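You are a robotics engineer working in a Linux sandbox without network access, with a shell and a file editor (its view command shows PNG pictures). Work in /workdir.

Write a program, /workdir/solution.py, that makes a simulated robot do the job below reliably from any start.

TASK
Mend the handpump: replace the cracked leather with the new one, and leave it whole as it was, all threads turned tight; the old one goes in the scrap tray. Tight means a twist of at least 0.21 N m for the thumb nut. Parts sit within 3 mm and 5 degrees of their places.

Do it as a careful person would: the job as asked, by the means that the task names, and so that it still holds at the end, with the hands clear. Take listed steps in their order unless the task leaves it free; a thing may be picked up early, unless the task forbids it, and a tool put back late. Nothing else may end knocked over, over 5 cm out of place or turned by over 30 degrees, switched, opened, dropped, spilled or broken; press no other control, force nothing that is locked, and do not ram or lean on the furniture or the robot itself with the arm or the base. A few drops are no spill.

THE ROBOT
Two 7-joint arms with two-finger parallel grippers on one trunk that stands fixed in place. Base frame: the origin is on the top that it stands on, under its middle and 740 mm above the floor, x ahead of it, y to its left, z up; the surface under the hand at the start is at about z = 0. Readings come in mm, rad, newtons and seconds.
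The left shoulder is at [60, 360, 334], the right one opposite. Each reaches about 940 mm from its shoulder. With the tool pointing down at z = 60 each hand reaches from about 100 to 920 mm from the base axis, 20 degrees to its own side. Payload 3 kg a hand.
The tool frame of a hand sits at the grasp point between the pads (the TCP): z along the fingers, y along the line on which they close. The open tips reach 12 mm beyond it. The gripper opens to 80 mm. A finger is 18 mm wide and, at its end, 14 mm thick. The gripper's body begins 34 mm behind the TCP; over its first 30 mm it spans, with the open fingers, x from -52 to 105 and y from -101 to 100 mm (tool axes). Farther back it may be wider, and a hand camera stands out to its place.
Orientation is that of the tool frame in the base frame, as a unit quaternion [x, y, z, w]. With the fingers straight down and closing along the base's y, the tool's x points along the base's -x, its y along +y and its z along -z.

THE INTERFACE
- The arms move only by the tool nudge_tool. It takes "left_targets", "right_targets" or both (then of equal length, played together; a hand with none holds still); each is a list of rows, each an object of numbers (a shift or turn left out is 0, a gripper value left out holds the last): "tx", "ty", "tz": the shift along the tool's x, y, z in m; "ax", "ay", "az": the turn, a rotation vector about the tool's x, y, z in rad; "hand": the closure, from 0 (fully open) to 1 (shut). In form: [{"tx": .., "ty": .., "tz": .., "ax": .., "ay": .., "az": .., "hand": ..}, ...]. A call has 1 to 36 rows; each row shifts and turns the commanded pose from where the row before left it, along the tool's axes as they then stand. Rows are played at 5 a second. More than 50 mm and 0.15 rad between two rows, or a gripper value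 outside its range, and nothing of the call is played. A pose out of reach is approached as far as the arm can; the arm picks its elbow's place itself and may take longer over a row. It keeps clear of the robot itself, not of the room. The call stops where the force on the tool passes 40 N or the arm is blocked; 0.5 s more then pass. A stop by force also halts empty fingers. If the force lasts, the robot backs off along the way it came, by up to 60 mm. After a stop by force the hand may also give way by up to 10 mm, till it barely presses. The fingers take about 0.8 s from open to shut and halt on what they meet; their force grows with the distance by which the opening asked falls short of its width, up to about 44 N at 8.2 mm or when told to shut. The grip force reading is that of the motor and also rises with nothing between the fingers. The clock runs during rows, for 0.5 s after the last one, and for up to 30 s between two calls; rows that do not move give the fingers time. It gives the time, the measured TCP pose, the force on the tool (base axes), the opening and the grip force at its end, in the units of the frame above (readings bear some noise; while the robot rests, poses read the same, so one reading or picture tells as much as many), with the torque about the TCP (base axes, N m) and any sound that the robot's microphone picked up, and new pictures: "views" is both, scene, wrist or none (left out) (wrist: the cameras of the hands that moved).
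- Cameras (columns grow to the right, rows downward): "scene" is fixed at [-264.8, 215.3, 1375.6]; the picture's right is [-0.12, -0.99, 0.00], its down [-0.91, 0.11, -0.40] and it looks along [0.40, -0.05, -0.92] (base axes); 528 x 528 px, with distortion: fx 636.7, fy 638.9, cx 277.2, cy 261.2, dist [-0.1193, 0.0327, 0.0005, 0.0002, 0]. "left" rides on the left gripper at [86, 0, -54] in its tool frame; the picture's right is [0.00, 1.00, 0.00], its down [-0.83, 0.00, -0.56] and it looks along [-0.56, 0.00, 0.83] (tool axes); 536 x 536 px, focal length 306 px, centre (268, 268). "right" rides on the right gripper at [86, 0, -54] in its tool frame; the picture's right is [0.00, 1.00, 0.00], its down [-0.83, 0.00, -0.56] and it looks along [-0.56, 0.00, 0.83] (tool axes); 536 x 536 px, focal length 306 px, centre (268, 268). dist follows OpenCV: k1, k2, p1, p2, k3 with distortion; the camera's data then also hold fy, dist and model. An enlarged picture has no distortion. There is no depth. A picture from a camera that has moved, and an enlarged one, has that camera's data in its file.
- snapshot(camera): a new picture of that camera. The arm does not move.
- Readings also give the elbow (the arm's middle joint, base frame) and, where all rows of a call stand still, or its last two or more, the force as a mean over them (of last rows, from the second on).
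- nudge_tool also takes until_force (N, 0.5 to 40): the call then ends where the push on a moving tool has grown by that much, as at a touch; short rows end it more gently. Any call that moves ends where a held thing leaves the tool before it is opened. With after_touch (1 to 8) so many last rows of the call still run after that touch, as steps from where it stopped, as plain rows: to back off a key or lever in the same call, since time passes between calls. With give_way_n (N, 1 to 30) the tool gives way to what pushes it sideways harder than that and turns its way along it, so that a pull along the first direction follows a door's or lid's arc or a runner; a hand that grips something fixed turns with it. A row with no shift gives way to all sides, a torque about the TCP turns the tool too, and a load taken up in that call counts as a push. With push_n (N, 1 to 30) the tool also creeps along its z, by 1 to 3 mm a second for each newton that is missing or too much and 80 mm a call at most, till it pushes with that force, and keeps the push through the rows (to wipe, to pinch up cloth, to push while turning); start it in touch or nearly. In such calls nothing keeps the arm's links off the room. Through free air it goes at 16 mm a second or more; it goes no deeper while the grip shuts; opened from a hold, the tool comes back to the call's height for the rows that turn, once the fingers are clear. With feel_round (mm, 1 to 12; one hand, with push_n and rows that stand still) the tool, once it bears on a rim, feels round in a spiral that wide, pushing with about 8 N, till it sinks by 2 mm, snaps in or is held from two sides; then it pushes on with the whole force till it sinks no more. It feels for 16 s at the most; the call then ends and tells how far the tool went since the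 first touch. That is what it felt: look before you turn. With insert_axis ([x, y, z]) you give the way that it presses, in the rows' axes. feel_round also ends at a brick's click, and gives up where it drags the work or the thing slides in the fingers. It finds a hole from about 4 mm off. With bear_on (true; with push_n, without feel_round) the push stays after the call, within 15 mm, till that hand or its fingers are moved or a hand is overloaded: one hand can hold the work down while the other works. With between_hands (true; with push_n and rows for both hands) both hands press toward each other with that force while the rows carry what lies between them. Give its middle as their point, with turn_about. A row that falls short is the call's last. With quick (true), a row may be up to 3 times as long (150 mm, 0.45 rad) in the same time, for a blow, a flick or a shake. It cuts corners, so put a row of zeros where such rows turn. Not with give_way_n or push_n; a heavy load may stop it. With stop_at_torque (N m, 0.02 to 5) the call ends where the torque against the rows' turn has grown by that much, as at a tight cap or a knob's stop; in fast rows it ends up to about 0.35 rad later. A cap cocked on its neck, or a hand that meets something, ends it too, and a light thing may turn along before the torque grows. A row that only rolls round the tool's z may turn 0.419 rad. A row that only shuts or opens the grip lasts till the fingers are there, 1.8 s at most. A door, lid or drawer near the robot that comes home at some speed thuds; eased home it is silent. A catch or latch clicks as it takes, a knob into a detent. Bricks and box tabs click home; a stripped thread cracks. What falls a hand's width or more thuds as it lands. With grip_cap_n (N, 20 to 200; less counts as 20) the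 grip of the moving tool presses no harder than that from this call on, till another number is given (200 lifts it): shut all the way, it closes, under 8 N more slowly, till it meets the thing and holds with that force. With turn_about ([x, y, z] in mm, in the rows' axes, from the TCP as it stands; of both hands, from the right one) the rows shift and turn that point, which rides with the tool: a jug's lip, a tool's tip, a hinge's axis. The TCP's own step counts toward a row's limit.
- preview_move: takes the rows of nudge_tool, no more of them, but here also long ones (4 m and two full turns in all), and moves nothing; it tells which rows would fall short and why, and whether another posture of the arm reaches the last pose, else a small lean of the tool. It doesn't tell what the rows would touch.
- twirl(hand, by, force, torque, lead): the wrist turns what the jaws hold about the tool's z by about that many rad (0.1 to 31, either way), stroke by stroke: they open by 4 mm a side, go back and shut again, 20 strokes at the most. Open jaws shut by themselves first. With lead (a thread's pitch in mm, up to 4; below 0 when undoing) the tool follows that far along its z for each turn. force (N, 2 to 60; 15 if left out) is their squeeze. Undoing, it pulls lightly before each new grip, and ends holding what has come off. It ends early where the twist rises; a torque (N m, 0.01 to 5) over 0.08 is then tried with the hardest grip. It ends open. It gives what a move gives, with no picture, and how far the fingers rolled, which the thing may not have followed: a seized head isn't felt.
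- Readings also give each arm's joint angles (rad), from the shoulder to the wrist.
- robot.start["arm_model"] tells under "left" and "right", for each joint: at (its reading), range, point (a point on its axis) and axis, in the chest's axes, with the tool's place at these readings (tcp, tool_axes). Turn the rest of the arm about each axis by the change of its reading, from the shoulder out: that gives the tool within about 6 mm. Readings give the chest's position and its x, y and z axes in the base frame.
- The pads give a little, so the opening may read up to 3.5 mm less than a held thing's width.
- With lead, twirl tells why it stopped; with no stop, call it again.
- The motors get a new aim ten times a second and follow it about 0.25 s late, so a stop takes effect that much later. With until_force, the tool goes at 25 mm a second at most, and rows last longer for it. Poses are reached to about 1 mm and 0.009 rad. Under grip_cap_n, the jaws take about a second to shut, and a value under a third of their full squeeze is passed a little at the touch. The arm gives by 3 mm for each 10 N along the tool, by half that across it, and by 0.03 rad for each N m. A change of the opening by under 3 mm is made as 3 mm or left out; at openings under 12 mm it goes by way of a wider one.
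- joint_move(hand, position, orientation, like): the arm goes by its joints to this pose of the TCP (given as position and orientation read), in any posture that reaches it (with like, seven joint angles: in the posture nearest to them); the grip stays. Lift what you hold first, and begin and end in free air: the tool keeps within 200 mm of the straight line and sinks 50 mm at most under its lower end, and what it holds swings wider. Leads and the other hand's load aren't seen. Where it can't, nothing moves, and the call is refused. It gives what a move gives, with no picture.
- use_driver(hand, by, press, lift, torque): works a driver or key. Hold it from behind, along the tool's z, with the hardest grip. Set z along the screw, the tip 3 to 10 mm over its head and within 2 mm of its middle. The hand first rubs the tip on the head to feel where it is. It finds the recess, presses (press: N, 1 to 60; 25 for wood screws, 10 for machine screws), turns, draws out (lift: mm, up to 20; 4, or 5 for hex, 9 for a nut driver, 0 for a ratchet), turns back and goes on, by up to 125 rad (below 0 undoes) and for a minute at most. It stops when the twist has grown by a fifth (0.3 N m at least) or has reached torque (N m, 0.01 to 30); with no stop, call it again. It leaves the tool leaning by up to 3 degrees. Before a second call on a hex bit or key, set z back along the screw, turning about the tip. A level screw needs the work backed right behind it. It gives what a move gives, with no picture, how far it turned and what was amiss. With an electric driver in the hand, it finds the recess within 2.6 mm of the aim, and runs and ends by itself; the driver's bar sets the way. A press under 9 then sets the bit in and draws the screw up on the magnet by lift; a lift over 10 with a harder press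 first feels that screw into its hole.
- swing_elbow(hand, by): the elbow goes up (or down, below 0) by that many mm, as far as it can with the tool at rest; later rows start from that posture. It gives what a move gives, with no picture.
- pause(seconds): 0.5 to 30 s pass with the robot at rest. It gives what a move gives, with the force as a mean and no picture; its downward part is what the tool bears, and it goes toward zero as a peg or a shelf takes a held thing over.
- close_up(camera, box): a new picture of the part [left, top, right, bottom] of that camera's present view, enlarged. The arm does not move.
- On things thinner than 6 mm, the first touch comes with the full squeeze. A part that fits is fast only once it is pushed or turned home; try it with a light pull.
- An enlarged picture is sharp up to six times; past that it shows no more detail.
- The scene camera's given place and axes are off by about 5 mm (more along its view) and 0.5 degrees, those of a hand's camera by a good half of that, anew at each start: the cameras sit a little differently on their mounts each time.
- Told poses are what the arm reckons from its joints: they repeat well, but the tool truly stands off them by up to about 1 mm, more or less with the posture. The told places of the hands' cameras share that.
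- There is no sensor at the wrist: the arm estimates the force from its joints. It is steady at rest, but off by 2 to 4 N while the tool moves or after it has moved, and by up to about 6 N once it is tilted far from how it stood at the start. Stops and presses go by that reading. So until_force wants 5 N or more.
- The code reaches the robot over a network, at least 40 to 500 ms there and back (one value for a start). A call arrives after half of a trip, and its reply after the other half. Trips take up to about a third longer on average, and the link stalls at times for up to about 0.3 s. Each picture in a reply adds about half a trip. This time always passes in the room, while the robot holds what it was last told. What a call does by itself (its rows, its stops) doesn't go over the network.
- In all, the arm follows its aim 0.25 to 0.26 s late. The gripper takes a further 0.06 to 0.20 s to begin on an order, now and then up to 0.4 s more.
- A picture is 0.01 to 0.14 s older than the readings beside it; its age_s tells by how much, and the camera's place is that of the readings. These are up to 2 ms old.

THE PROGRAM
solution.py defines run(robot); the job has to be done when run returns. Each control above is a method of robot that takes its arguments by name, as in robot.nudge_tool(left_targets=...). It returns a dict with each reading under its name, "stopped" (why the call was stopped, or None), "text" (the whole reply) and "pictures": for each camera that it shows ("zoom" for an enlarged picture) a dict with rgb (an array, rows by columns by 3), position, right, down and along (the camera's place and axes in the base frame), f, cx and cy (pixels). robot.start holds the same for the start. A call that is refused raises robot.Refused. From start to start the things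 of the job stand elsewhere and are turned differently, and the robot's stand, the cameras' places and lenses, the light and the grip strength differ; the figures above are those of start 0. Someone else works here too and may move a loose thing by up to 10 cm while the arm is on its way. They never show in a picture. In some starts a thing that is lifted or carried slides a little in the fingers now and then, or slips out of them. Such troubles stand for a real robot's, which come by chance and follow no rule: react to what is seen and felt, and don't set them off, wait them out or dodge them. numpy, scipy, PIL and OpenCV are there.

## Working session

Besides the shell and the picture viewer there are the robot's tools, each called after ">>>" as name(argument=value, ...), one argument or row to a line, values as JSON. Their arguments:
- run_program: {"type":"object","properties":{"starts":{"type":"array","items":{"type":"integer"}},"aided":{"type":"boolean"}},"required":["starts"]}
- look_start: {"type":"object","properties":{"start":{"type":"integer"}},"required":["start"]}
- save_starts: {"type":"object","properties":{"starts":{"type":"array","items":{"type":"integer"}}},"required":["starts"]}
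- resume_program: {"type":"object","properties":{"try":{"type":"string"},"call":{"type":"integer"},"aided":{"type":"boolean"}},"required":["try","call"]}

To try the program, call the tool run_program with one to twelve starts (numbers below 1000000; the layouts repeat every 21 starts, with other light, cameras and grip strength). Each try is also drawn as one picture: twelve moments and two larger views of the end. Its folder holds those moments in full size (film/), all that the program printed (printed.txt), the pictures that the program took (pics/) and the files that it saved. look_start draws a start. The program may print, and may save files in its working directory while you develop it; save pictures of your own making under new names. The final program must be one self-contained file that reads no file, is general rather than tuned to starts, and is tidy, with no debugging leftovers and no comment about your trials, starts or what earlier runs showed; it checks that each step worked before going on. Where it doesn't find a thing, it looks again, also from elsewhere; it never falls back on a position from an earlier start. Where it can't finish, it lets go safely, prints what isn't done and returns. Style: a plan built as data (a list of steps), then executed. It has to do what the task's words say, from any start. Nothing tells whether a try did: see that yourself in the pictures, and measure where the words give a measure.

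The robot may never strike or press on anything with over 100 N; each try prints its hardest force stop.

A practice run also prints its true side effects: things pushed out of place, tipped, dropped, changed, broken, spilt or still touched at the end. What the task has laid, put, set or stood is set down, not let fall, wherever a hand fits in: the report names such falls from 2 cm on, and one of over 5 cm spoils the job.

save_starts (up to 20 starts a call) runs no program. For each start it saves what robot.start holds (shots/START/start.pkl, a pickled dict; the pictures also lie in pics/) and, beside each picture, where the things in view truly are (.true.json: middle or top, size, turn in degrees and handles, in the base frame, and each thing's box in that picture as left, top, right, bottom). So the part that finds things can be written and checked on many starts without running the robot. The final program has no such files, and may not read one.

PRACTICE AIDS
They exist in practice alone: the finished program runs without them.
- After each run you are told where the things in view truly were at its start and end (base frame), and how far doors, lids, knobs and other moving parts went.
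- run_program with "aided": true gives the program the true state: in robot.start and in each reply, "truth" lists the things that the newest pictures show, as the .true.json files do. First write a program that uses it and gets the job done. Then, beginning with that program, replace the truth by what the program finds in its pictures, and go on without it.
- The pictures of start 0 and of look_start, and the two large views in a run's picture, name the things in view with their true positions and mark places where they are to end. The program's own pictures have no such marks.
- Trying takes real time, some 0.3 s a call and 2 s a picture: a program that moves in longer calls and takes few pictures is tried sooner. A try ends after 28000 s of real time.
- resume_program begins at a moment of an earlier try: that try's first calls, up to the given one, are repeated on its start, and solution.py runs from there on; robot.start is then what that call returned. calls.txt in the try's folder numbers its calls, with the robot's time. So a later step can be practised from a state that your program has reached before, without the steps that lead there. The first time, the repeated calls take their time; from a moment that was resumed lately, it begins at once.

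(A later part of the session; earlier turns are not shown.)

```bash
        scores = sum(Probe(view, kind, above, []).contrast(poses, 6.) for view in views)
        chosen = []
        for T in poses[np.argsort(-scores)[:400]]:
            if all(np.abs(apply(T, PLATE[0]) - apply(other, PLATE[0])).max() > 18 for other in chosen):
                chosen.append(T)
        return chosen[:4 if kind is NUT else 12]

    def seek(self, name, arms, views):
        """Search the whole bench for a thing."""
        kind = THINGS[name][0]
        known, inner = Solids(self.screens(name)), kind.edges(1e6 * UP)[:, :3] * [.85, .85, 1] + UP
        guesses = [T for T in search(views, kind, (-120, -560), (620, 640), 0.)
                   if (known.distance(apply(T, inner)) > 0).mean() > .95][:6]
        if name in SEATS:
            guesses = [settled(known, T[None], [(0, 0, 0)])[0] for T in guesses] + [self.rests_on_studs(name)]
        if name in self.at:
            guesses += [self.at[name]]
        if name in self.dropped and kind is not PUMP:
            guesses += self.fallen_poses(name, views)
        rough = [(self.fit_standing if kind is NUT else self.fit_thing)(views, name, T, 1.5) for T in guesses]
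        rough = sorted((found for found in rough if found.share > .35), key=lambda found: -found.evidence)
        found = best(self.examine(arms, name, found.pose) for found in rough[:3])
        if found.share < FOUND or found.evidence < 10:
            return False
        self.note_pose(name, found.pose)
        self.lost.discard(name)
        return True

    def note_pose(self, name, T):
        """Note where a thing was seen; if it sits on the studs, they tell that better than a picture."""
        if name in SEATS and self.on_studs(name, T):
            turned = THINGS[name][0] is not NUT and abs(wrap(yaw_of(T) - yaw_of(self.seat(name)))) > 90
            T = self.at[name] if self.seated(name) else self.rests_on_studs(name) @ level(0, 0, 0, 180 * turned)
        self.at[name] = T

    def still_there(self, name, views):
        found = self.fit_standing(views, name, self.at[name])
        if found.missed and (found.share < SURE or THINGS[name][0] is NUT):
            found = self.examine(self.arms, name, self.at[name])
        if found.share > FOUND:
            self.note_pose(name, found.pose)
        return found.share > FOUND or not found.missed

    def survey(self, names):
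        """Check from the resting arms that things are where they were, and search for those that are not."""
        self.rest()
        views = [arm.look() for arm in self.arms]
        self.lost.update(name for name in names if name not in self.at)
        for name in sorted(names, key=lambda name: name in self.lost):
            if name not in self.lost and self.still_there(name, views):
                continue
            if not self.seek(name, self.arms, views) and name in self.lost and not self.look_around(name):
                raise Trouble(f'the {name} is not to be seen')

    def look_around(self, name):
        """Search for a thing from other places over the bench."""
        for arm, sign in zip(self.arms, (1, -1)):
            for x, y in ((290, 100), (200, 20), (440, 150), (420, 380)):
                Q, _ = self.room(arm, arm.width).postures(np.array([stance((x, sign * y, 400), 180, -25)]), 20)
                if len(Q):
                    self.travel(arm, Q[awkwardness(Q).argmin()])
                    if self.seek(name, [arm], [arm.look()]):
                        self.rest()
                        return True
            self.rest()
        return False

    def see_held(self, arm, name, held, view):
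        """The pose of a held thing in the tool's frame as the view shows it, or `held` if it does not."""
        kind, hold = THINGS[name]
        jaws = level(*arm.pose[:3, 3], arm.stance[3])
        pivot = inverse(arm.pose @ held) @ jaws
        shape = squashed(about(kind, pivot), arm.width) if hold is LEATHER_HOLD else about(kind, pivot)
        spin = np.array([1, 1, 1, 1, 1, kind is not NUT])
        slack = .01 + spin * [2, .7, 1.5, 1, 3, 2]
        kept = fit([view], shape, jaws, spin * [1.5, .5, 1.5, 0, 2, 2], slack, self.screens(name))
        slid = best(fit([view], shape, pose(-depth * UP) @ jaws, spin * [4, 1, 4, 2, 10, 5], 2 * slack, self.screens(name))
                    for depth in (0, 6, 12))
        found = slid if slid.evidence > kept.evidence + 8 else kept
        return inverse(arm.pose) @ found.pose @ inverse(pivot) if found.share > SURE else held

    def see_base(self, arm, name, held, view):
        """The base as a view shows it that also shows the held thing, so that the errors of both cancel."""
        screens = self.screens(name, 'base') + placed(arm.pose @ held, THINGS[name][0].solids)
        found = fit([view], BASE, self.at['base'], (2, 2, 0, 0, 0, 0), (1.5, 1.5, .3, .01, .01, .5), screens)
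        return found.pose if found.share > SURE and found.found > 20 else self.at['base']
E
cat > dev/e3.py <<'E'
exec(open('/workdir/dev/ed.py').read())
cut('h','PITCH, TURNS','    def feel_centre(','''PITCH, TURNS = 1.25, 6.
TIGHT, WANTED_TWIST = .21, .33
TIPPING = 75.
ATTEMPTS = 7
LEEWAYS = 0., 0., 6., 6., 12., 12.


class Job(Scene):
    """The handling.  `busy` names the arm and the thing that it is at, `ends` the ends of its route,
    and `held` the lifted thing's pose in the tool's frame."""

    def __init__(self, robot):
        super().__init__(robot)
        self.busy = self.ends = self.held = None
        self.turns, self.twists, self.loose = {}, {}, set()
        self.trued, self.variety = False, 0.

    # Picking up, carrying and setting down

    def takings(self, arm, name, hold, T, leeway):
        kind = THINGS[name][0]
        room = self.room(arm, hold.opening, name, (), leeway)
        with_thing = self.room(arm, hold.opening, name, placed(T, kind.solids), leeway)
        return room, takings(room, with_thing, hold, grips_on(kind, hold, T), self.variety)

    def arrive(self, arm, name, first, last, way):
        """Go to the first posture of a way, if there is a path back from its last; stay if the way is then in reach."""
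        opening = THINGS[name][1].opening
        try:
            arm.go([opening])
            self.room(arm, opening, name).path(last, REST)
            self.travel(arm, first)
            arm.stance = stance_of(arm.aim, way[0][3])
            _, gap = self.room(arm, opening, name, (), max(LEEWAYS)).follow(arm.joints[None], np.array([way]))
            if gap[0] > 0 and arm.reaches(way[1:]):
                return True
        except Trouble as why:
            print(why)
        self.rest()
        return False

    def start_route(self, name, near, fars, inward=False):
        """Bring an arm to the gate of a route from `near` to one of `fars`, or back; returns the arm or None."""
        hold = THINGS[name][1]
        if hold is LEATHER_HOLD and self.on_studs(name, near):
            hold = LEATHER_ON_STUDS
        for leeway in LEEWAYS:
            routes = [best_route(arm, *self.takings(arm, name, hold, near, leeway), name, fars) for arm in self.arms]
            for _, arm, *ends in sorted(filter(None, routes), key=lambda route: route.cost):
                self.ends = source, goal = ends[::-1] if inward else ends
                way = [source.gate, backed(source.grip, GATE - 15), source.grip, source.lifted, source.over,
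                       goal.over, goal.grip, backed(goal.grip, GATE), goal.gate]
                if self.arrive(arm, name, source.posture, goal.posture, way):
                    return arm
        return None

    def reach_for(self, arm, name, T, planned):
        """From the gate, bring the open jaws round a thing; returns its pose in the tool's frame."""
        kind, hold = THINGS[name]
        found = self.examine([arm], name, T)
        if found.share < FOUND:
            self.lost.add(name)
            raise Trouble(f'the {name} is not where it was')
        self.note_pose(name, found.pose)
        if apart(found.pose, T)[1] > 20:
            raise Trouble(f'the {name} lies otherwise than it seemed')
        aimed = found.pose
        if self.seated(name) and (kind is not NUT or name in self.felt):
            aimed = T @ level(0, -.7 * (kind is PUMP), 0)
        grip = stance_for(aimed, inverse(tool_pose(planned)) @ T, planned[3])
        self.busy = arm, name
        arm.go([backed(grip, GATE - 15)], grip_cap_n=hold.force)
        if arm.feel(grip, 12., step=5.) or np.linalg.norm(arm.pose[:3, 3] - grip[:3]) > 2.5:
            raise Trouble(f'the fingers met something on the way to the {name}')
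        return inverse(arm.pose) @ aimed

    def check_grip(self, arm, name):
        low, high = THINGS[name][1].widths
        if not low < arm.width < high:
            self.lost.add(name)
            raise Trouble(f'the jaws do not hold the {name}')

    def pick_up(self, arm, name, source):
        held = self.reach_for(arm, name, source.pose, source.grip)
        arm.go([0., 0.])
        self.check_grip(arm, name)
        self.held, gripping = held, arm.stance
        if arm.feel(raised(gripping, min(THINGS[name][1].rise, 27)), 22. if name == 'pump' else 16., step=3.):
            arm.lower(gripping, 0.)
            self.held = None
            self.loose.discard(name)
            raise Trouble(f'the {name} does not come free')
        arm.go([source.lifted], step=10.)

    def deliver(self, arm, name, source, goal):
        """From anywhere on a route, carry the held thing to its goal and put it down."""
        way = [source.lifted, source.over, goal.over, goal.lifted]
        passed = [(leg, s) for leg in (1, 2, 3) for s in between(way[leg - 1], way[leg], 5., 2.)]
        leg, s = min(passed, key=lambda item: sum(apart(tool_pose(item[1]), arm.aim)))
        arm.stance = stance_of(arm.aim, s[3])
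        arm.go(way[leg:], step=18., swing=6.)
        self.look_at_held(arm, name)
        (self.thread_on if self.on_studs(name, goal.pose) else self.set_down)(arm, name, goal)

    def look_at_held(self, arm, name):
        self.check_grip(arm, name)
        view = (THINGS[name][0] is NUT and arm.look(arm.pose[:3, 3], 42)) or arm.look()
        self.held = self.see_held(arm, name, self.held, view)
        return view

    def set_down(self, arm, name, goal):
        target = stance_for(goal.pose, self.held, goal.grip[3])
        arm.go([raised(target, 33)], step=10.)
        if arm.lower(target, 8.) > 14:
            arm.go([goal.lifted], step=10.)
            raise Trouble(f'the {name} did not come to rest')
        self.check_grip(arm, name)
        self.laid(name, pose((arm.pose @ self.held - goal.pose)[:3, 3] * [1, 1, 0]) @ goal.pose)

    def thread_on(self, arm, name, goal):
        """Lower the held thing over the studs; where it meets them, look again and try a little to one side."""
        clear = STUD_TOP - SEATS[name][2, 3]
        rests = THREAD * (THINGS[name][0] is NUT)
        base = self.at['base']

        def over_seat(height, aside=(0, 0)):
            return stance_for(base @ level(*aside, height) @ SEATS[name], self.held, goal.grip[3])
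        for aside in ((0, 0), (0, 0), (1.2, 0), (-1.2, 0), (0, 1.2), (0, -1.2), (2.4, 0), (-2.4, 0)):
            arm.go([over_seat(clear + 6)], step=8.)
            view = self.look_at_held(arm, name)
            if not rests:
                base = self.see_base(arm, name, self.held, view)
            arm.go([over_seat(clear + 5, aside)] * 2, step=5.)
            height = rests + arm.lower(over_seat(rests, aside))
            if height < rests + 4:
                self.check_grip(arm, name)
                return self.laid(name, self.rests_on_studs(name))
            arm.go([raised(arm.stance, clear + 6 - height)], step=4.)
        arm.go([goal.lifted], step=10.)
        raise Trouble(f'the {name} does not go over the studs')

    def laid(self, name, T):
        self.at[name], self.held = T, None
        self.dropped.discard(name)
        if tilt_of(T) > ASKEW:
            self.lost.add(name)
            self.dropped.add(name)

    def let_go(self):
        (arm, name), self.busy, self.held = self.busy, None, None
        hold = THINGS[name][1]
        opening = max(hold.opening, min(arm.width, hold.widths[1]) + 8)
        arm.go([opening, opening])
        arm.move([backed(arm.stance, GATE), gate_of(arm.stance, hold)], step=15.)

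    def carry(self, arm, name):
        if not arm:
            raise Trouble(f'neither arm has a way to carry the {name}')
        self.pick_up(arm, name, self.ends[0])
        self.deliver(arm, name, *self.ends)
        self.let_go()

    def make_safe(self):
        """After a trouble: put down what is lifted, note what has fallen, and draw the hand back."""
        if not self.busy:
            return
        arm, name = self.busy
        for way in (-1, 1):
            try:
                if self.held is not None and name not in self.lost and arm.width > 4:
                    self.deliver(arm, name, *self.ends[::way])
            except Trouble as why:
                print(why)
        if self.held is not None:
            if arm.width > 4:
                arm.move([raised(arm.stance, -arm.stance[2])], step=4., until_force=10.)
                arm.forget_aim()
            self.at[name] = level(*arm.pose[:2, 3], 0, yaw_of(arm.pose @ self.held))
            self.lost.add(name)
            self.dropped.add(name)
        self.let_go()

    # The nuts

    def reach_nut(self, name):
        """Bring a hand round a nut on its stud: the arm, its stance over the seat, and half its stroke."""
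        for leeway in LEEWAYS:
            options = [(taking, arm) for arm in self.arms for taking in self.takings(arm, name, NUT_TURNING, self.seat(name), leeway)[1][:1]]
            for (_, (_, s, half, _), posture, _), arm in sorted(options, key=lambda option: option[0].cost):
                way = [gate_of(s, NUT_TURNING), s] + [raised(swung(s, k * half), h) for k, h in ((-1, 0), (1, 0), (1, 11), (-1, 11))]
                if self.arrive(arm, name, posture, posture, way):
                    self.reach_for(arm, name, self.at[name], raised(s, self.at[name][2, 3] - NUT_SEAT))
                    return arm, self.feel_centre(arm, name, half), half
        raise Trouble(f'neither arm has a way to turn the {name}')

''')
sub('h','''        if not self.seated(name):
            self.put_on(name)
        arm, s, half''','''        if not self.seated(name):
            return self.put_on(name)
        arm, s, half''')
cut('h','    # The steps','','''    # The steps

    def find_things(self, *names):
        for arm in self.arms:
            arm.calibrate()
        if 'base' not in self.at:
            self.survey(['handpump'])
            found = self.at.pop('handpump')
            self.at['base'] = best(self.examine(self.arms, 'handpump', found @ level(0, 0, 0, yaw)) for yaw in (0, 180)).pose
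            for name in ('pump', 'cracked leather', 'right nut', 'left nut'):
                self.at[name] = self.seat(name)
        self.survey(names)

    def true_cameras(self):
        """Set both cameras by the base, whose place is known by touch."""
        for arm in self.arms:
            found = self.examine([arm], 'base', self.at['base'], 2.)
            if found.share > FOUND:
                arm.true_camera(apply(found.pose, 22 * UP), apply(self.at['base'], 22 * UP))
        self.trued = True

    def lay_aside(self, name, near=None):
        """Lay a thing on a free spot of the bench.  A nut that lies on its side or head is tipped back by stages."""
        kind, T = THINGS[name][0], self.at[name]
        if kind is NUT and self.seated(name) and name not in self.loose:
            return self.undo(name)
        fars = free_spots(kind, self.screens(name), T if near is None else near)
        if kind is NUT and tilt_of(T) > ASKEW:
            fars = [(spot @ lying(max(tilt_of(T) - change, 0.)), cost + more)
                    for spot, cost in fars for change, more in ((TIPPING, 0.), (0., 6.))]
        self.carry(self.start_route(name, T, fars), name)

    def scrap(self, name):
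        fars = [(self.at['tray'] @ level(0, 0, TRAY_FLOOR, yaw), 0.) for yaw in (0, 180)]
        self.put(name, fars, self.start_route(name, self.at[name], fars))

    def put_on(self, name):
        T = self.at[name]
        fars = [(T @ level(0, 0, 0, yaw), 0.) for yaw in (range(0, 360, 10) if THINGS[name][0] is NUT else [0])]
        self.put(name, fars, tilt_of(T) < ASKEW and self.start_route(name, self.rests_on_studs(name), fars, inward=True))

    def put(self, name, fars, arm):
        """Carry a thing to its place; if no arm can do that from where it lies, lay it in the open first."""
        if arm:
            self.carry(arm, name)
        else:
            self.lay_aside(name, None if tilt_of(self.at[name]) > ASKEW else self.at['base'] @ level(0, 160, 0))

    # The checks

    def are_found(self, *names):
        return all(name in self.at and name not in self.lost for name in names)

    def are_trued(self):
        return self.trued

    def is_undone(self, name):
        return name in self.loose

    def is_aside(self, name):
        return self.at[name][2, 3] < 2 and tilt_of(self.at[name]) < ASKEW

    def is_in_tray(self, name):
        x, y, z = (inverse(self.at['tray']) @ self.at[name])[:3, 3]
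        return name not in self.dropped and abs(x) < 30 and abs(y) < 30 and z < 10

    def is_seated(self, name):
        return self.seated(name) and (THINGS[name][0] is NUT or apart(self.at[name], self.seat(name))[1] < 90)

    def is_tight(self, name):
        return self.twists.get(name, 0.) > TIGHT and self.seated(name)

    def perform(self, step):
        """Do a step, look at the outcome, and go on till its check holds."""
        for attempt in range(ATTEMPTS + 1):
            self.variety = min(1.5 * max(attempt - 1, 0), 4.)
            try:
                self.make_safe()
                if attempt or not self.at:
                    self.survey([name for name in self.at if name != 'base' and (name in step.things or not self.seated(name))])
                if step.check(self, *step.things):
                    return True
                if attempt < ATTEMPTS:
                    step.action(self, *step.things)
            except Trouble as why:
                print(f'{step.title}: {why}')
        return False


Step = namedtuple('Step', 'title action check things')
PLAN = [
    Step('find the things', Job.find_things, Job.are_found, ['tray', 'new leather', 'leaflet']),
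    Step('undo the right nut', Job.undo, Job.is_undone, ['right nut']),
    Step('true the cameras', Job.true_cameras, Job.are_trued, []),
    Step('lay the right nut aside', Job.lay_aside, Job.is_aside, ['right nut']),
    Step('undo the left nut', Job.undo, Job.is_undone, ['left nut']),
    Step('lay the left nut aside', Job.lay_aside, Job.is_aside, ['left nut']),
    Step('lift off the pump', Job.lay_aside, Job.is_aside, ['pump']),
    Step('put the cracked leather in the scrap tray', Job.scrap, Job.is_in_tray, ['cracked leather']),
    Step('lay the new leather on the base', Job.put_on, Job.is_seated, ['new leather']),
    Step('put the pump back', Job.put_on, Job.is_seated, ['pump']),
    Step('put the left nut on', Job.put_on, Job.is_seated, ['left nut']),
    Step('turn the left nut tight', Job.tighten, Job.is_tight, ['left nut']),
    Step('put the right nut on', Job.put_on, Job.is_seated, ['right nut']),
    Step('turn the right nut tight', Job.tighten, Job.is_tight, ['right nut']),
    Step('see that the cracked leather is still in the tray', Job.scrap, Job.is_in_tray, ['cracked leather']),
]


def run(robot):
    job = Job(robot)
    for number, step in enumerate(PLAN):
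        if not job.perform(step):
            print('Not done:', '; '.join(later.title for later in PLAN[number:]))
            return
    print('Done. Twist in N m:', ', '.join(f'{name} {twist:.2f}' for name, twist in job.twists.items()))
''') if 0 else None
s=open('/workdir/src/h_job.py').read()
E
python3 - <<'E'
s=open('/workdir/dev/e3.py').read()
s=s.replace("cut('h','    # The steps','',","cut('h','    # The steps',None,").replace("''') if 0 else None\ns=open('/workdir/src/h_job.py').read()\n","''')\n")
s=s.replace("self.put(name, fars, ","self.put(name, ").replace("def put(self, name, fars, arm)","def put(self, name, arm)")
open('/workdir/dev/e3.py','w').write(s)
E
python3 dev/e3.py && python3 dev/build.py final && python3 -c "import solution" && python3 -m pyflakes solution.py 2>&1 | head
```

```text
1694 lines
python3.13: No module named pyflakes
```

```bash
cd /workdir && ls && ls dev && wc -l src/* && cat dev/build.py && cat dev/harness.py
```

```text
dev
pics
runs
shots
solution.py
src
start0
a.txt
build.py
dims.py
e1.py
e2.py
e3.py
ed.py
exp1.py
exp2.py
exp3.py
exp4.py
exp5.py
exp6.py
exp7.py
f.sh
fingercal.py
geo.py
harness.py
keep
kin.py
lg.sh
lib0.py
m0.png
m1.png
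m2.png
m3.png
mont.py
ortho.py
ov.py
pio.py
prev1.pkl
prev2.pkl
reach.py
rep.py
src_v1
src_v2
src_v3
summ.py
t1.py
t10.py
t11.py
t12.py
t13.py
t14.py
t15.py
t16.py
t17.py
t18.py
t19.py
t2.py
t20.py
t21.py
t22.py
t23.py
t24.py
t25.py
t26.py
t27.py
t28.py
t29.py
t3.py
t4.py
t5.py
t5a.txt
t5b.txt
t6.py
t7.py
t8.py
t9.py
v.jpg
vis.py
x1.py
x2.py
x3.py
x4.py
x5.py
x6.py
  185 src/a_geometry.py
   74 src/b_edges.py
  165 src/c_vision.py
  188 src/d_things.py
  325 src/e_arms.py
  142 src/f_routes.py
  217 src/g_scene.py
  397 src/h_job.py
 1693 total
import sys,glob,base64
# usage: build.py final | dev [state.pkl|-] [steps]
src=''.join(open(f).read() for f in sorted(glob.glob('/workdir/src/*.py')))
if sys.argv[1]!='final':
    res=base64.b64encode(open(sys.argv[2],'rb').read()).decode() if len(sys.argv)>2 and sys.argv[2]!='-' else None
    steps=eval(sys.argv[3]) if len(sys.argv)>3 else None
    src+="\nRESUME=%r\nSTEPS=%r\nTRACE='examine seek see_held start_route arrive reach_nut reach_for set_down set_aside thread_on feel_centre look_around make_safe'.split()\n"%(res,steps)
    if len(sys.argv)>4: src+=open(sys.argv[4]).read()
    src+=open('/workdir/dev/harness.py').read()
open('/workdir/solution.py','w').write(src); compile(src,'s','exec'); print(len(src.split('\n')),'lines')


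# ======================================================================== practice harness (dev only)
import pickle, base64, traceback, time as _time, functools
np.set_printoptions(precision=2, suppress=True, linewidth=220)
_log = open('log.txt', 'w'); _looks = []; _S = dict(n=0, job=None, truth=None)
def LOG(*a):
    print(*a, file=_log, flush=True)
def P(T):
    return '(%.1f %.1f %.1f y%.1f t%.1f)' % (*T[:3, 3], yaw_of(T), tilt_of(T))
def brief(x):
    if isinstance(x, Fit): return '%s share %.2f n %d' % (P(x.pose), x.share, x.count)
    if isinstance(x, End): return 'End%s' % x.grip
    if isinstance(x, Arm): return x.side
    if isinstance(x, np.ndarray): return P(x) if x.shape == (4, 4) else str(x)
    if isinstance(x, (str, float, int, bool)) or x is None: return str(x)
    if isinstance(x, tuple) and not hasattr(x, '_fields'): return ' '.join(map(brief, x))
    return '.'
class Spy:
    def __init__(s, robot):
        s.r = robot; s.start = robot.start; s.Refused = robot.Refused
    def __getattr__(s, name):
        def call(**k):
            try:
                r = getattr(s.r, name)(**k)
            except s.Refused as e:
                _S['n'] += 1; LOG('#%d REFUSED' % _S['n'], name, e); raise
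            _S['n'] += 1; _S['truth'] = r.get('truth')
            side = k.get('hand') or k.get('camera') or ('left' if 'left_targets' in k else 'right' if 'right_targets' in k else None)
            extra = [l[:110] for l in r['text'].split('\n') if l and not l.startswith(('left_', 'right_', 'chest', 'head pan', 'time', 'left joints', 'right joints', 'truth'))]
            line = '#%d %s %s t%s' % (_S['n'], name[:5], side and side[0], r.get('time'))
            if name in ('nudge_tool', 'joint_move'):
                T = pose(r[side + '_position'], Rotation.from_quat(r[side + '_orientation']).as_matrix())
                a = _S['job'].arms[side == 'right']
                line += ' r%d %s' % (len(k.get(side + '_targets', [])), stance_of(T))
                if name == 'nudge_tool':
                    line += ' e%s lag%.2f' % (T[:3, 3] - a.aim[:3, 3], Rotation.from_matrix(T[:3, :3] @ a.aim[:3, :3].T).as_rotvec(degrees=True)[2])
                line += ' F%s Tz%.2f w%.1f g%.0f' % (np.array(r[side + '_wrist_force']), r[side + '_wrist_torque'][2], r[side + '_gripper_width'], r[side + '_grasp_force'])
            if name in ('snapshot', 'close_up'):
                extra = [e for e in extra if 'sound' in e]
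                now = ['%s[%g %g %g] y%g t%g' % (t['name'][:7], *t['centre'], t['yaw'], t.get('tilt') or 0) for t in r.get('truth') or [] if 'centre' in t]
                line += ' ' + ' '.join(x for x in now if x not in _S.setdefault('told', set())); _S['told'].update(now)
            LOG(line, extra or '')
            return r
        return call
def _traced(f):
    @functools.wraps(f)
    def g(self, *a, **k):
        t = _time.process_time()
        try:
            r = f(self, *a, **k)
        except Trouble as e:
            LOG('   !!', f.__name__, brief(a), '->', e); raise
        more = ' abs ' + P(a[0].pose @ r) if f.__name__ in ('see_held',) else ''
        LOG('   >', f.__name__, brief(a), '->', brief(r) + more, '[%.1fs]' % (_time.process_time() - t))
        return r
    return g
for _n in TRACE:
    if hasattr(Job, _n): setattr(Job, _n, _traced(getattr(Job, _n)))
_fit = fit
def fit(views, kind, guess, *a, **k):
    r = _fit(views, kind, guess, *a, **k)
    import sys
    who = sys._getframe(1).f_code.co_name
    if who not in ('<listcomp>', 'fit_upright'): LOG('      fit', who, len(views), brief(r), 'moved', (inverse(guess) @ r.pose)[:3, 3], 'err', r.error)
    return r
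_look = Arm.look
def look(self, *a, **k):
    v = _look(self, *a, **k)
    if v:
        j = _S['job']
        _looks.append(dict(n=_S['n'], side=self.side, pose=self.pose, width=self.width, q=self.joints, mount=self.mount, at=dict(j.at), truth=_S['truth']))
        pickle.dump(_looks, open('looks.pkl', 'wb'))
    return v
Arm.look = look
_init = Job.__init__
def init(self, robot):
    _init(self, robot); _S['job'] = self
    if RESUME:
        st = pickle.loads(base64.b64decode(RESUME)); _S['n'] = st['n']
        self.__dict__.update(st['job'])
        for arm, d in zip(self.arms, st['arms']): arm.__dict__.update(d)
Job.__init__ = init
def _marked(i, step):
    @functools.wraps(step)
    def g(job, *a):
        st = dict(n=_S['n'], step=i, job={k: v for k, v in job.__dict__.items() if k not in ('arms', 'busy')}, start=job.arms[0].robot.start,
                  arms=[{k: getattr(x, k) for k in ('aim', 'stance', 'mount')} for x in job.arms])
        st['start'] = {k: v for k, v in st['start'].items() if k in ('arm_model', 'chest position')}
        if not job.busy: pickle.dump(st, open('state_%d_%d.pkl' % (i, _S['n']), 'wb'))
        LOG('=== step', i, a, 'after call', _S['n']); _S['step'] = i
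        return step(job, *a)
    return g
PLAN = [p._replace(action=_marked(i, p.action)) for i, p in enumerate(PLAN)]
_print = print
def print(*a, **k):
    LOG('   PRINT', *a)
    if 'file' not in k: _print('#%d' % _S['n'], *[str(x)[:150] for x in a])
def LOG(*a):
    _print(*a, file=_log, flush=True)
_survey = Job.survey
def survey(job, *a):
    if job.lost and 'base' in job.at: _marked(_S.get('step', 0), lambda j: None)(job)
    return _survey(job, *a)
Job.survey = survey
if RESUME:
    _st = pickle.loads(base64.b64decode(RESUME)); PLAN = PLAN[_st['step']:]
if STEPS: PLAN = [p for p in PLAN if p[0] in STEPS] if isinstance(STEPS, list) else PLAN[:STEPS]
_run = run
def run(robot):
    spy = Spy(robot)
    if RESUME:
        spy.start = dict(_st['start'], **robot.start)
        if len(spy.start.get('pictures') or {}) < 2 or 'left' not in spy.start['pictures']:
            spy.start['pictures'] = {s: robot.snapshot(camera=s)['pictures'][s] for s in SIDES}
            _st['n'] += 2; globals()['RESUME'] = base64.b64encode(pickle.dumps(_st))
    try:
        _run(spy)
    except Exception:
        LOG(traceback.format_exc()); _print(traceback.format_exc()[-500:])
```

```bash
cd /workdir && cat src/a_*.py src/b_*.py src/c_*.py
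```

```text
"""Mend the handpump.

Both thumb nuts are undone and laid on the bench, the pump is lifted off, the cracked leather goes
to the scrap tray and the new one onto the studs; then the pump and the nuts go back and the nuts
are turned tight.  Lengths are in mm and angles in degrees, except joint angles (rad).

A pose is a 4 x 4 matrix.  A stance is a pose of the tool whose jaws close level, written as
(x, y, z, azimuth, lean): the tool's x points to the azimuth, and the wrist leans that way.
"""
import itertools
from collections import namedtuple

import cv2
import numpy as np
from scipy.spatial.transform import Rotation

UP = np.array([0., 0., 1.])
SIDES = ('left', 'right')
RANDOM = np.random.default_rng(0)


class Trouble(Exception):
    """An attempt did not work out."""


# ---------------------------------------------------------------------------------------- geometry

def unit(v):
    return np.asarray(v, float) / np.linalg.norm(v, axis=-1, keepdims=True)


def wrap(angle):
    return (angle + 180.) % 360. - 180.


def heading(angle):
    return np.array([np.cos(np.radians(angle)), np.sin(np.radians(angle)), 0.])


def turn(axis, angle):
    return Rotation.from_euler(axis, angle, degrees=True).as_matrix()


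def pose(place=(0, 0, 0), axes=np.eye(3)):
    T = np.eye(4)
    T[:3, :3], T[:3, 3] = axes, place
    return T


def level(x, y, z, yaw=0.):
    return pose((x, y, z), turn('z', yaw))


def inverse(T):
    return pose(-T[:3, :3].T @ T[:3, 3], T[:3, :3].T)


def apply(T, points):
    return np.asarray(points, float) @ T[:3, :3].T + T[:3, 3]


def riding(poses, points):
    """Where points lie that ride with each of many poses."""
    return points[..., :3] @ poses[:, :3, :3].transpose(0, 2, 1) + poses[:, None, :3, 3]


def nudged(T, changes):
    """A pose shifted along, and turned about, its own axes; one pose for each row of changes."""
    steps = np.tile(np.eye(4), (len(changes), 1, 1))
    steps[:, :3, :3], steps[:, :3, 3] = Rotation.from_rotvec(changes[:, 3:], degrees=True).as_matrix(), changes[:, :3]
    return T @ steps


def yaw_of(T):
    return np.degrees(np.arctan2(T[1, 0], T[0, 0]))


def tilt_of(T):
    return np.degrees(np.arccos(np.clip(T[2, 2], -1, 1)))


def apart(A, B):
    """Distance and angle between two poses."""
    angle = Rotation.from_matrix(A[:3, :3].T @ B[:3, :3]).magnitude()
    return np.linalg.norm(A[:3, 3] - B[:3, 3]), np.degrees(angle)


def stance(place, azimuth, lean):
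    return np.array([*place, azimuth, lean], float)


def tool_pose(s):
    """The pose of a stance, or the poses of many."""
    (ca, cl), (sa, sl) = np.cos(np.radians(s.T[3:])), np.sin(np.radians(s.T[3:]))
    zero = 0 * ca
    return np.array([[ca * cl, sa * cl, -sl, zero], [sa, -ca, zero, zero],
                     [-ca * sl, -sa * sl, -cl, zero], [*s.T[:3], zero + 1]]).T


def stance_of(T, near=0.):
    azimuth = near + wrap(np.degrees(np.arctan2(T[0, 1], -T[1, 1])) - near)
    return stance(T[:3, 3], azimuth, np.degrees(np.arctan2(-T[:3, 2] @ heading(azimuth), -T[2, 2])))


def shifted(s, by):
    return s + np.r_[by, 0., 0.]


def raised(s, height):
    return shifted(s, height * UP)


def swung(s, angle):
    return s + [0., 0., 0., angle, 0.]


def backed(s, distance):
    return shifted(s, -distance * tool_pose(s)[:3, 2])


def between(a, b, step, swing):
    """The stances after a up to b, at most `step` and `swing` apart; a and b may be many."""
    count = max(np.linalg.norm((b - a)[..., :3], axis=-1).max() / step,
                np.linalg.norm((b - a)[..., 3:], axis=-1).max() / swing)
    return np.linspace(a, b, max(1, int(np.ceil(count - 1e-6))) + 1)[1:]


# A solid is a rectangle with round corners, drawn out along its z and swollen on all sides.
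Solid = namedtuple('Solid', 'pose half corner swell')


def block(low, high, corner=0., axes=np.eye(3)):
    low, high = np.array(low, float), np.array(high, float)
    return Solid(pose((low + high) / 2, axes), (high - low) / 2, corner, 0.)


def post(x, y, radius, low, high):
    return block((x - radius, y - radius, low), (x + radius, y + radius, high), radius)


def rod(a, b, radius):
    a, b = np.array(a, float), np.array(b, float)
    axes = Rotation.align_vectors([unit(b - a)], [UP])[0].as_matrix()
    return Solid(pose((a + b) / 2, axes), np.array([radius, radius, np.linalg.norm(b - a) / 2]), radius, 0.)


def ball(centre, radius):
    return Solid(pose(centre), np.zeros(3), 0., radius)


def placed(T, solids, swell=0.):
    return [Solid(T @ s.pose, s.half, s.corner, s.swell + swell) for s in solids]


class Solids:
    """Distances from many points to the nearest of many solids."""

    def __init__(self, solids):
        poses = np.array([s.pose for s in solids], np.float32)
        self.axes = poses[:, :3, :3].transpose(1, 2, 0).reshape(3, -1)
        self.shift = np.einsum('ki,kij->jk', poses[:, :3, 3], poses[:, :3, :3]).reshape(-1)
        self.corner = np.array([s.corner for s in solids], np.float32)
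        self.swell = np.array([s.swell for s in solids], np.float32)
        self.core = np.array([s.half - [s.corner, s.corner, 0] for s in solids], np.float32).T

    def distance(self, points):
        local = points.reshape(-1, 3).astype(np.float32) @ self.axes - self.shift
        out = np.maximum(np.abs(local).reshape(len(local), 3, -1) - self.core, 0) ** 2
        side = np.maximum(np.sqrt(out[:, 0] + out[:, 1]) - self.corner, 0)
        return (np.sqrt(side ** 2 + out[:, 2]) - self.swell).min(1).reshape(points.shape[:-1])

    def hide(self, points, eye):
        """Which points lie behind a solid, seen from `eye`."""
        reach = np.linalg.norm(eye - points, axis=1)
        rays, gone = unit(eye - points), np.ones(len(points))
        hidden = np.zeros(len(points), bool)
        for _ in range(48):
            going = np.flatnonzero(~hidden & (gone < reach - 4))
            if not len(going):
                break
            free = self.distance(points[going] + gone[going, None] * rays[going])
            hidden[going] = free <= 0
            gone[going] += np.maximum(free, 1.5 + gone[going] / 30)
        return hidden


# ------------------------------------------------------------------------------ edges of the things

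# An edge is a table of rows: point, tangent, outward direction, tone.  The tone says how the
# channels of a picture change on the way out, and how much any change at all counts.
DARK, LIGHT, WARM, BRASS, RED, ANY = range(6)
TONES = np.array([[6, 0, 0, 0], [-6, 0, 0, 0], [0, -3, -15, .25], [0, 0, -14, .5], [0, -9, 13, .15], [0, 0, 0, 1.]])
ANY_TONE = np.array([5., 14., 14.])


def edge_rows(points, tangents, outward, tone):
    points = np.asarray(points, float)
    return np.c_[points, np.broadcast_to(tangents, points.shape), np.broadcast_to(outward, points.shape),
                 np.full(len(points), tone)]


def segment(a, b, outward, tone, count=8):
    return edge_rows(np.linspace(a, b, count), unit(np.subtract(b, a)), unit(outward), tone)


def circle(x, y, radius, count, start=0., end=360.):
    """An outline: points and outward normals in the plane z = 0."""
    normals = np.array([heading(a) for a in start + (np.arange(count) + .5) * (end - start) / count])
    return [x, y, 0] + radius * normals, normals


def hull(discs, spacing):
    """The outline of a belt laid anticlockwise round discs (x, y, radius)."""
    def bearing(a, b):
        return np.degrees(np.arctan2(b[1] - a[1], b[0] - a[0]) - np.arccos((a[2] - b[2]) / np.hypot(b[0] - a[0], b[1] - a[1])))
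    parts = []
    for before, a, b in zip(np.roll(discs, 1, 0), discs, np.roll(discs, -1, 0)):
        end = bearing(a, b)
        sweep = (end - bearing(before, a)) % 360
        parts.append(circle(*a, max(1, int(np.radians(sweep) * a[2] / spacing * 1.5)), end - sweep, end))
        ends = [[d[0], d[1], 0] + d[2] * heading(end) for d in (a, b)]
        line = np.linspace(*ends, int(np.linalg.norm(ends[1] - ends[0]) / spacing) + 2)[1:-1]
        parts.append((line, np.broadcast_to(heading(end), line.shape)))
    return tuple(np.concatenate(p) for p in zip(*parts))


def rectangle(x, y, corner, spacing):
    return hull([(i * (x - corner), j * (y - corner), corner) for i, j in ((1, 1), (-1, 1), (-1, -1), (1, -1))], spacing)


def rim(outline, z, tone, way=1.):
    """An outline at the top (way 1) or the bottom (way -1) of a thing, or round a level face (way 0)."""
    points, normals = outline
    return edge_rows(points + z * UP, np.cross(UP, normals), unit(normals + way * UP), tone)


def hole(x, radius, z, tone):
    points, normals = circle(x, 0, radius, 14)
    return rim((points, -normals), z, tone, 0.)


def silhouette(outline, low, high, eye, tone, ends=(True, True)):
    """The rims that bound an upright prism as seen from `eye`."""
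    near = ((eye - outline[0]) * outline[1]).sum(1) > 0
    bottom, top = rim(outline, low, tone, -1.), rim(outline, high, tone)
    return np.r_[bottom[(near if eye[2] > low else ~near) & ends[0]], top[(~near if eye[2] > high else near) & ends[1]]]


def flanks(a, b, radius, eye, tone, count=6):
    """The two straight outlines of a cylinder from a to b."""
    a, b = np.array(a, float), np.array(b, float)
    axis = unit(b - a)
    sight = eye - a - ((eye - a) @ axis) * axis
    k = radius / max(np.linalg.norm(sight), radius)
    if k > .8:
        return np.zeros((0, 10))
    normals = [k * unit(sight) + s * np.sqrt(1 - k * k) * np.cross(axis, unit(sight)) for s in (1, -1)]
    return np.concatenate([segment(a + radius * n, b + radius * n, n, tone, count) for n in normals])


# ------------------------------------------------------------------------------------------ vision

def bilinear(image, uv):
    uv = (uv - .5).astype(np.float32)
    return cv2.remap(image, uv[..., 0], uv[..., 1], cv2.INTER_LINEAR, borderMode=cv2.BORDER_REPLICATE)


def told_camera(picture):
    axes = np.array([picture['right'], picture['down'], picture['along']], float).T
    return pose(picture['position'], Rotation.from_matrix(axes).as_matrix())


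class View:
    """A picture with its camera; the channels are log brightness, redness and yellowness."""

    def __init__(self, picture, camera, screens=()):
        self.camera, self.eye, self.screens = camera, camera[:3, 3], list(screens)
        self.f, self.centre = picture['f'], np.array([picture['cx'], picture['cy']])
        self.size = np.array(picture['rgb'].shape[1::-1])
        r, g, b = cv2.split(cv2.GaussianBlur(picture['rgb'].astype(np.float32), (0, 0), .8))
        total = r + g + b + 30
        self.channels = np.dstack([np.log(total), (r - g) / total, (g - b) / total])

    def project(self, points):
        local = (points - self.eye) @ self.camera[:3, :3]
        return self.centre + self.f * local[..., :2] / np.maximum(local[..., 2:], 1.)

    def inside(self, uv, border=3.):
        return ((uv > border) & (uv < self.size - border)).all(-1)

    def sees(self, points, solids):
        seen = self.inside(self.project(points))
        if self.screens + solids:
            seen[seen] = ~Solids(self.screens + solids).hide(points[seen], self.eye)
        return seen

    def from_above(self, corner, step):
        """The homography from the cells of a level grid to this picture."""
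        lens = np.array([[self.f, 0, self.centre[0] - .5], [0, self.f, self.centre[1] - .5], [0, 0, 1]])
        return lens @ self.camera[:3, :3].T @ np.c_[[step, 0, 0], [0, step, 0], corner - self.eye]


class Probe:
    """The edges of a thing near the pose T that one view should show."""

    def __init__(self, view, kind, T, others):
        rows = kind.edges(apply(inverse(T), view.eye))
        rows = rows[view.sees(apply(T, rows[:, :3] + 2.5 * rows[:, 6:9]), placed(T, kind.solids) + others)]
        self.view, self.rows, self.tones = view, rows, TONES[rows[:, 9].astype(int)]
        self.pixels = view.f / np.linalg.norm(apply(T, rows[:, :3]) - view.eye, axis=1)

    def lines(self, poses):
        """For each pose: where the edges lie in the picture, and the directions along them and out of the thing."""
        uv, ahead, outside = (self.view.project(riding(poses, self.rows[:, :3] + .2 * shift))
                              for shift in (0., self.rows[:, 3:6], self.rows[:, 6:9]))
        along = unit(ahead - uv + 1e-9)
        across = along[..., ::-1] * [1, -1]
        return uv, along, across * np.sign(((outside - uv) * across).sum(-1, keepdims=True))

    def strength(self, rise):
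        signed = (rise * self.tones[:, :3]).sum(-1)
        return np.maximum(signed + self.tones[:, 3] * np.linalg.norm(rise * ANY_TONE, axis=-1), 0)

    def contrast(self, poses, margin):
        """For each pose: how well the colours change across the edges, within a margin on either side."""
        reach = np.maximum(margin * self.pixels, 1.5)[:, None]
        image = cv2.blur(self.view.channels, (int(np.median(reach) / 2) * 2 + 1,) * 2)
        scores = []
        for batch in np.array_split(poses, 1 + len(poses) // 2000):
            uv, _, across = self.lines(batch)
            rise = bilinear(image, uv + reach * across) - bilinear(image, uv - reach * across)
            scores.append((np.tanh(self.strength(rise) / 2) * self.view.inside(uv)).sum(1))
        return np.concatenate(scores)

    def misses(self, T, window):
        """Per edge point: how many pixels it lies off the nearest edge, how the pose moves it, and its weight."""
        tolerance = 1.2 + window * self.pixels
        (uv, *moved), (along, *_), (across, *_) = self.lines(nudged(T, .05 * np.eye(7, 6, -1)))
        offsets = .5 * np.arange(-int(2 * tolerance.max()) - 7, int(2 * tolerance.max()) + 8)
        line = uv + offsets[:, None, None] * across
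        profile = sum(bilinear(self.view.channels, line + k * along) for k in (-2, -1, 0, 1, 2)) / 5
        strength = self.strength(profile[6:] - profile[:-6]) * self.view.inside(line[3:-3], 1)
        low, mid, high, offsets = strength[:-2], strength[1:-1], strength[2:], offsets[4:-4]
        nearness = np.maximum(1 - (offsets[:, None] / tolerance) ** 2, 0)
        merit = ((mid >= low) & (mid > high) & (mid > .35)) * mid * nearness
        pick = merit.argmax(0), np.arange(len(uv))
        bend = np.minimum(low[pick] - 2 * mid[pick] + high[pick], -1e-6)
        miss = offsets[pick[0]] + .25 * np.clip((low[pick] - high[pick]) / bend, -1, 1)
        weight = (merit[pick] > 0) * np.tanh(mid[pick]) * (nearness[pick] / np.hypot(.6, .25 * self.pixels)) ** 2
        return miss, ((moved - uv) * across).sum(2).T / .05, weight


def capture(probes, T, spans):
    """The pose within +-spans whose edges fall best on those in the pictures, by ever finer sampling."""
    radius = np.linalg.norm(probes[0].rows[:, :3], axis=1).mean()
    per_mm = np.repeat([1., np.degrees(1 / radius)], 3)
    margin = np.clip((spans / per_mm).max() / 2.5, 1.5, 6.)
    count = np.clip(3 * np.prod(np.maximum(2 * spans / per_mm / margin, 1)), 400, 8000)
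    changes = RANDOM.uniform(-spans, spans, (int(count), 6))
    while True:
        scores = sum(probe.contrast(nudged(T, changes), margin) for probe in probes)
        best = changes[np.argsort(-scores)[:20]]
        if margin < 1:
            return nudged(T, best)[0]
        changes = np.clip(np.repeat(best, 20, 0) + RANDOM.normal(0, margin / 2 * per_mm, (400, 6)), -spans, spans)
        margin *= .65


class Fit(namedtuple('Fit', 'pose found missed')):
    """A pose, with the numbers of edge points that the pictures bore out and did not."""

    @property
    def share(self):
        return self.found / max(self.found + self.missed, 1)

    @property
    def evidence(self):
        return self.found - self.missed


def fit(views, kind, guess, spans, slack, others=()):
    """Refine a pose by the thing's edges.

    `spans` is how far to search and `slack` how far the pose may be expected to stray, both as
    three shifts and three turns in the thing's axes.
    """
    def probes_at(T):
        probes = [probe for probe in (Probe(view, kind, T, list(others)) for view in views) if len(probe.rows)]
        return probes if sum(len(probe.rows) for probe in probes) >= 12 else []
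    T, probes, slack = guess, probes_at(guess), np.array(slack, float)
    if probes and any(spans):
        T = capture(probes, T, np.array(spans, float))
        probes = probes_at(T)
    if not probes:
        return Fit(guess, 0, 0)
    for window in (1.2, 1.2, .8, .6, .4, .4, .3, .3):
        miss, moves, weight = (np.concatenate(part) for part in zip(*(probe.misses(T, window) for probe in probes)))
        stray = inverse(guess) @ T
        stray = np.r_[stray[:3, 3], Rotation.from_matrix(stray[:3, :3]).as_rotvec(degrees=True)]
        normal = moves.T @ (moves * weight[:, None]) + np.diag(slack ** -2)
        T = nudged(T, np.linalg.solve(normal, moves.T @ (weight * miss) - stray / slack ** 2)[None])[0]
    return Fit(T, int(np.sum(weight > 0)), int(np.sum(weight == 0)))


def search(views, kind, low, high, z, step=5.):
    """Poses of an upright thing between two corners of the bench, the likeliest first."""
    shape = tuple(int(n) + 1 for n in (np.subtract(high, low) / step))
    rows = kind.edges(1e6 * UP)
    rows = rows[np.linspace(0, len(rows) - 1, min(len(rows), 44)).astype(int)]
    outward = rows[:, 6:9] * [kind.margin, kind.margin, 0] / np.sqrt(.5)
    yaws = np.arange(0, kind.period, 7.5)
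    score = np.zeros((len(yaws), shape[1], shape[0]), np.float32)
    for view, tone in itertools.product(views, set(rows[:, 9])):
        image = cv2.GaussianBlur(view.channels @ TONES[int(tone), :3].astype(np.float32), (0, 0), 1.)
        for (k, yaw), i in itertools.product(enumerate(yaws), np.flatnonzero(rows[:, 9] == tone)):
            outer, inner = (cv2.warpPerspective(image, view.from_above(apply(level(*low, z, yaw), p), step), shape,
                                                flags=cv2.WARP_INVERSE_MAP | cv2.INTER_NEAREST, borderValue=np.nan)
                            for p in (rows[i, :3] + outward[i], rows[i, :3] - outward[i]))
            rise = np.clip(outer - inner, -1, 1.25) - .25
            np.add(score[k], rise, out=score[k], where=np.isfinite(rise))
    best = score.max(0)
    rows_, columns = np.nonzero((best == cv2.dilate(best, np.ones((9, 9)))) & (best > .15 * len(rows)))
    return [level(low[0] + step * c, low[1] + step * r, z, yaws[score[:, r, c].argmax()])
            for r, c in sorted(zip(rows_, columns), key=lambda cell: -best[cell])]
```

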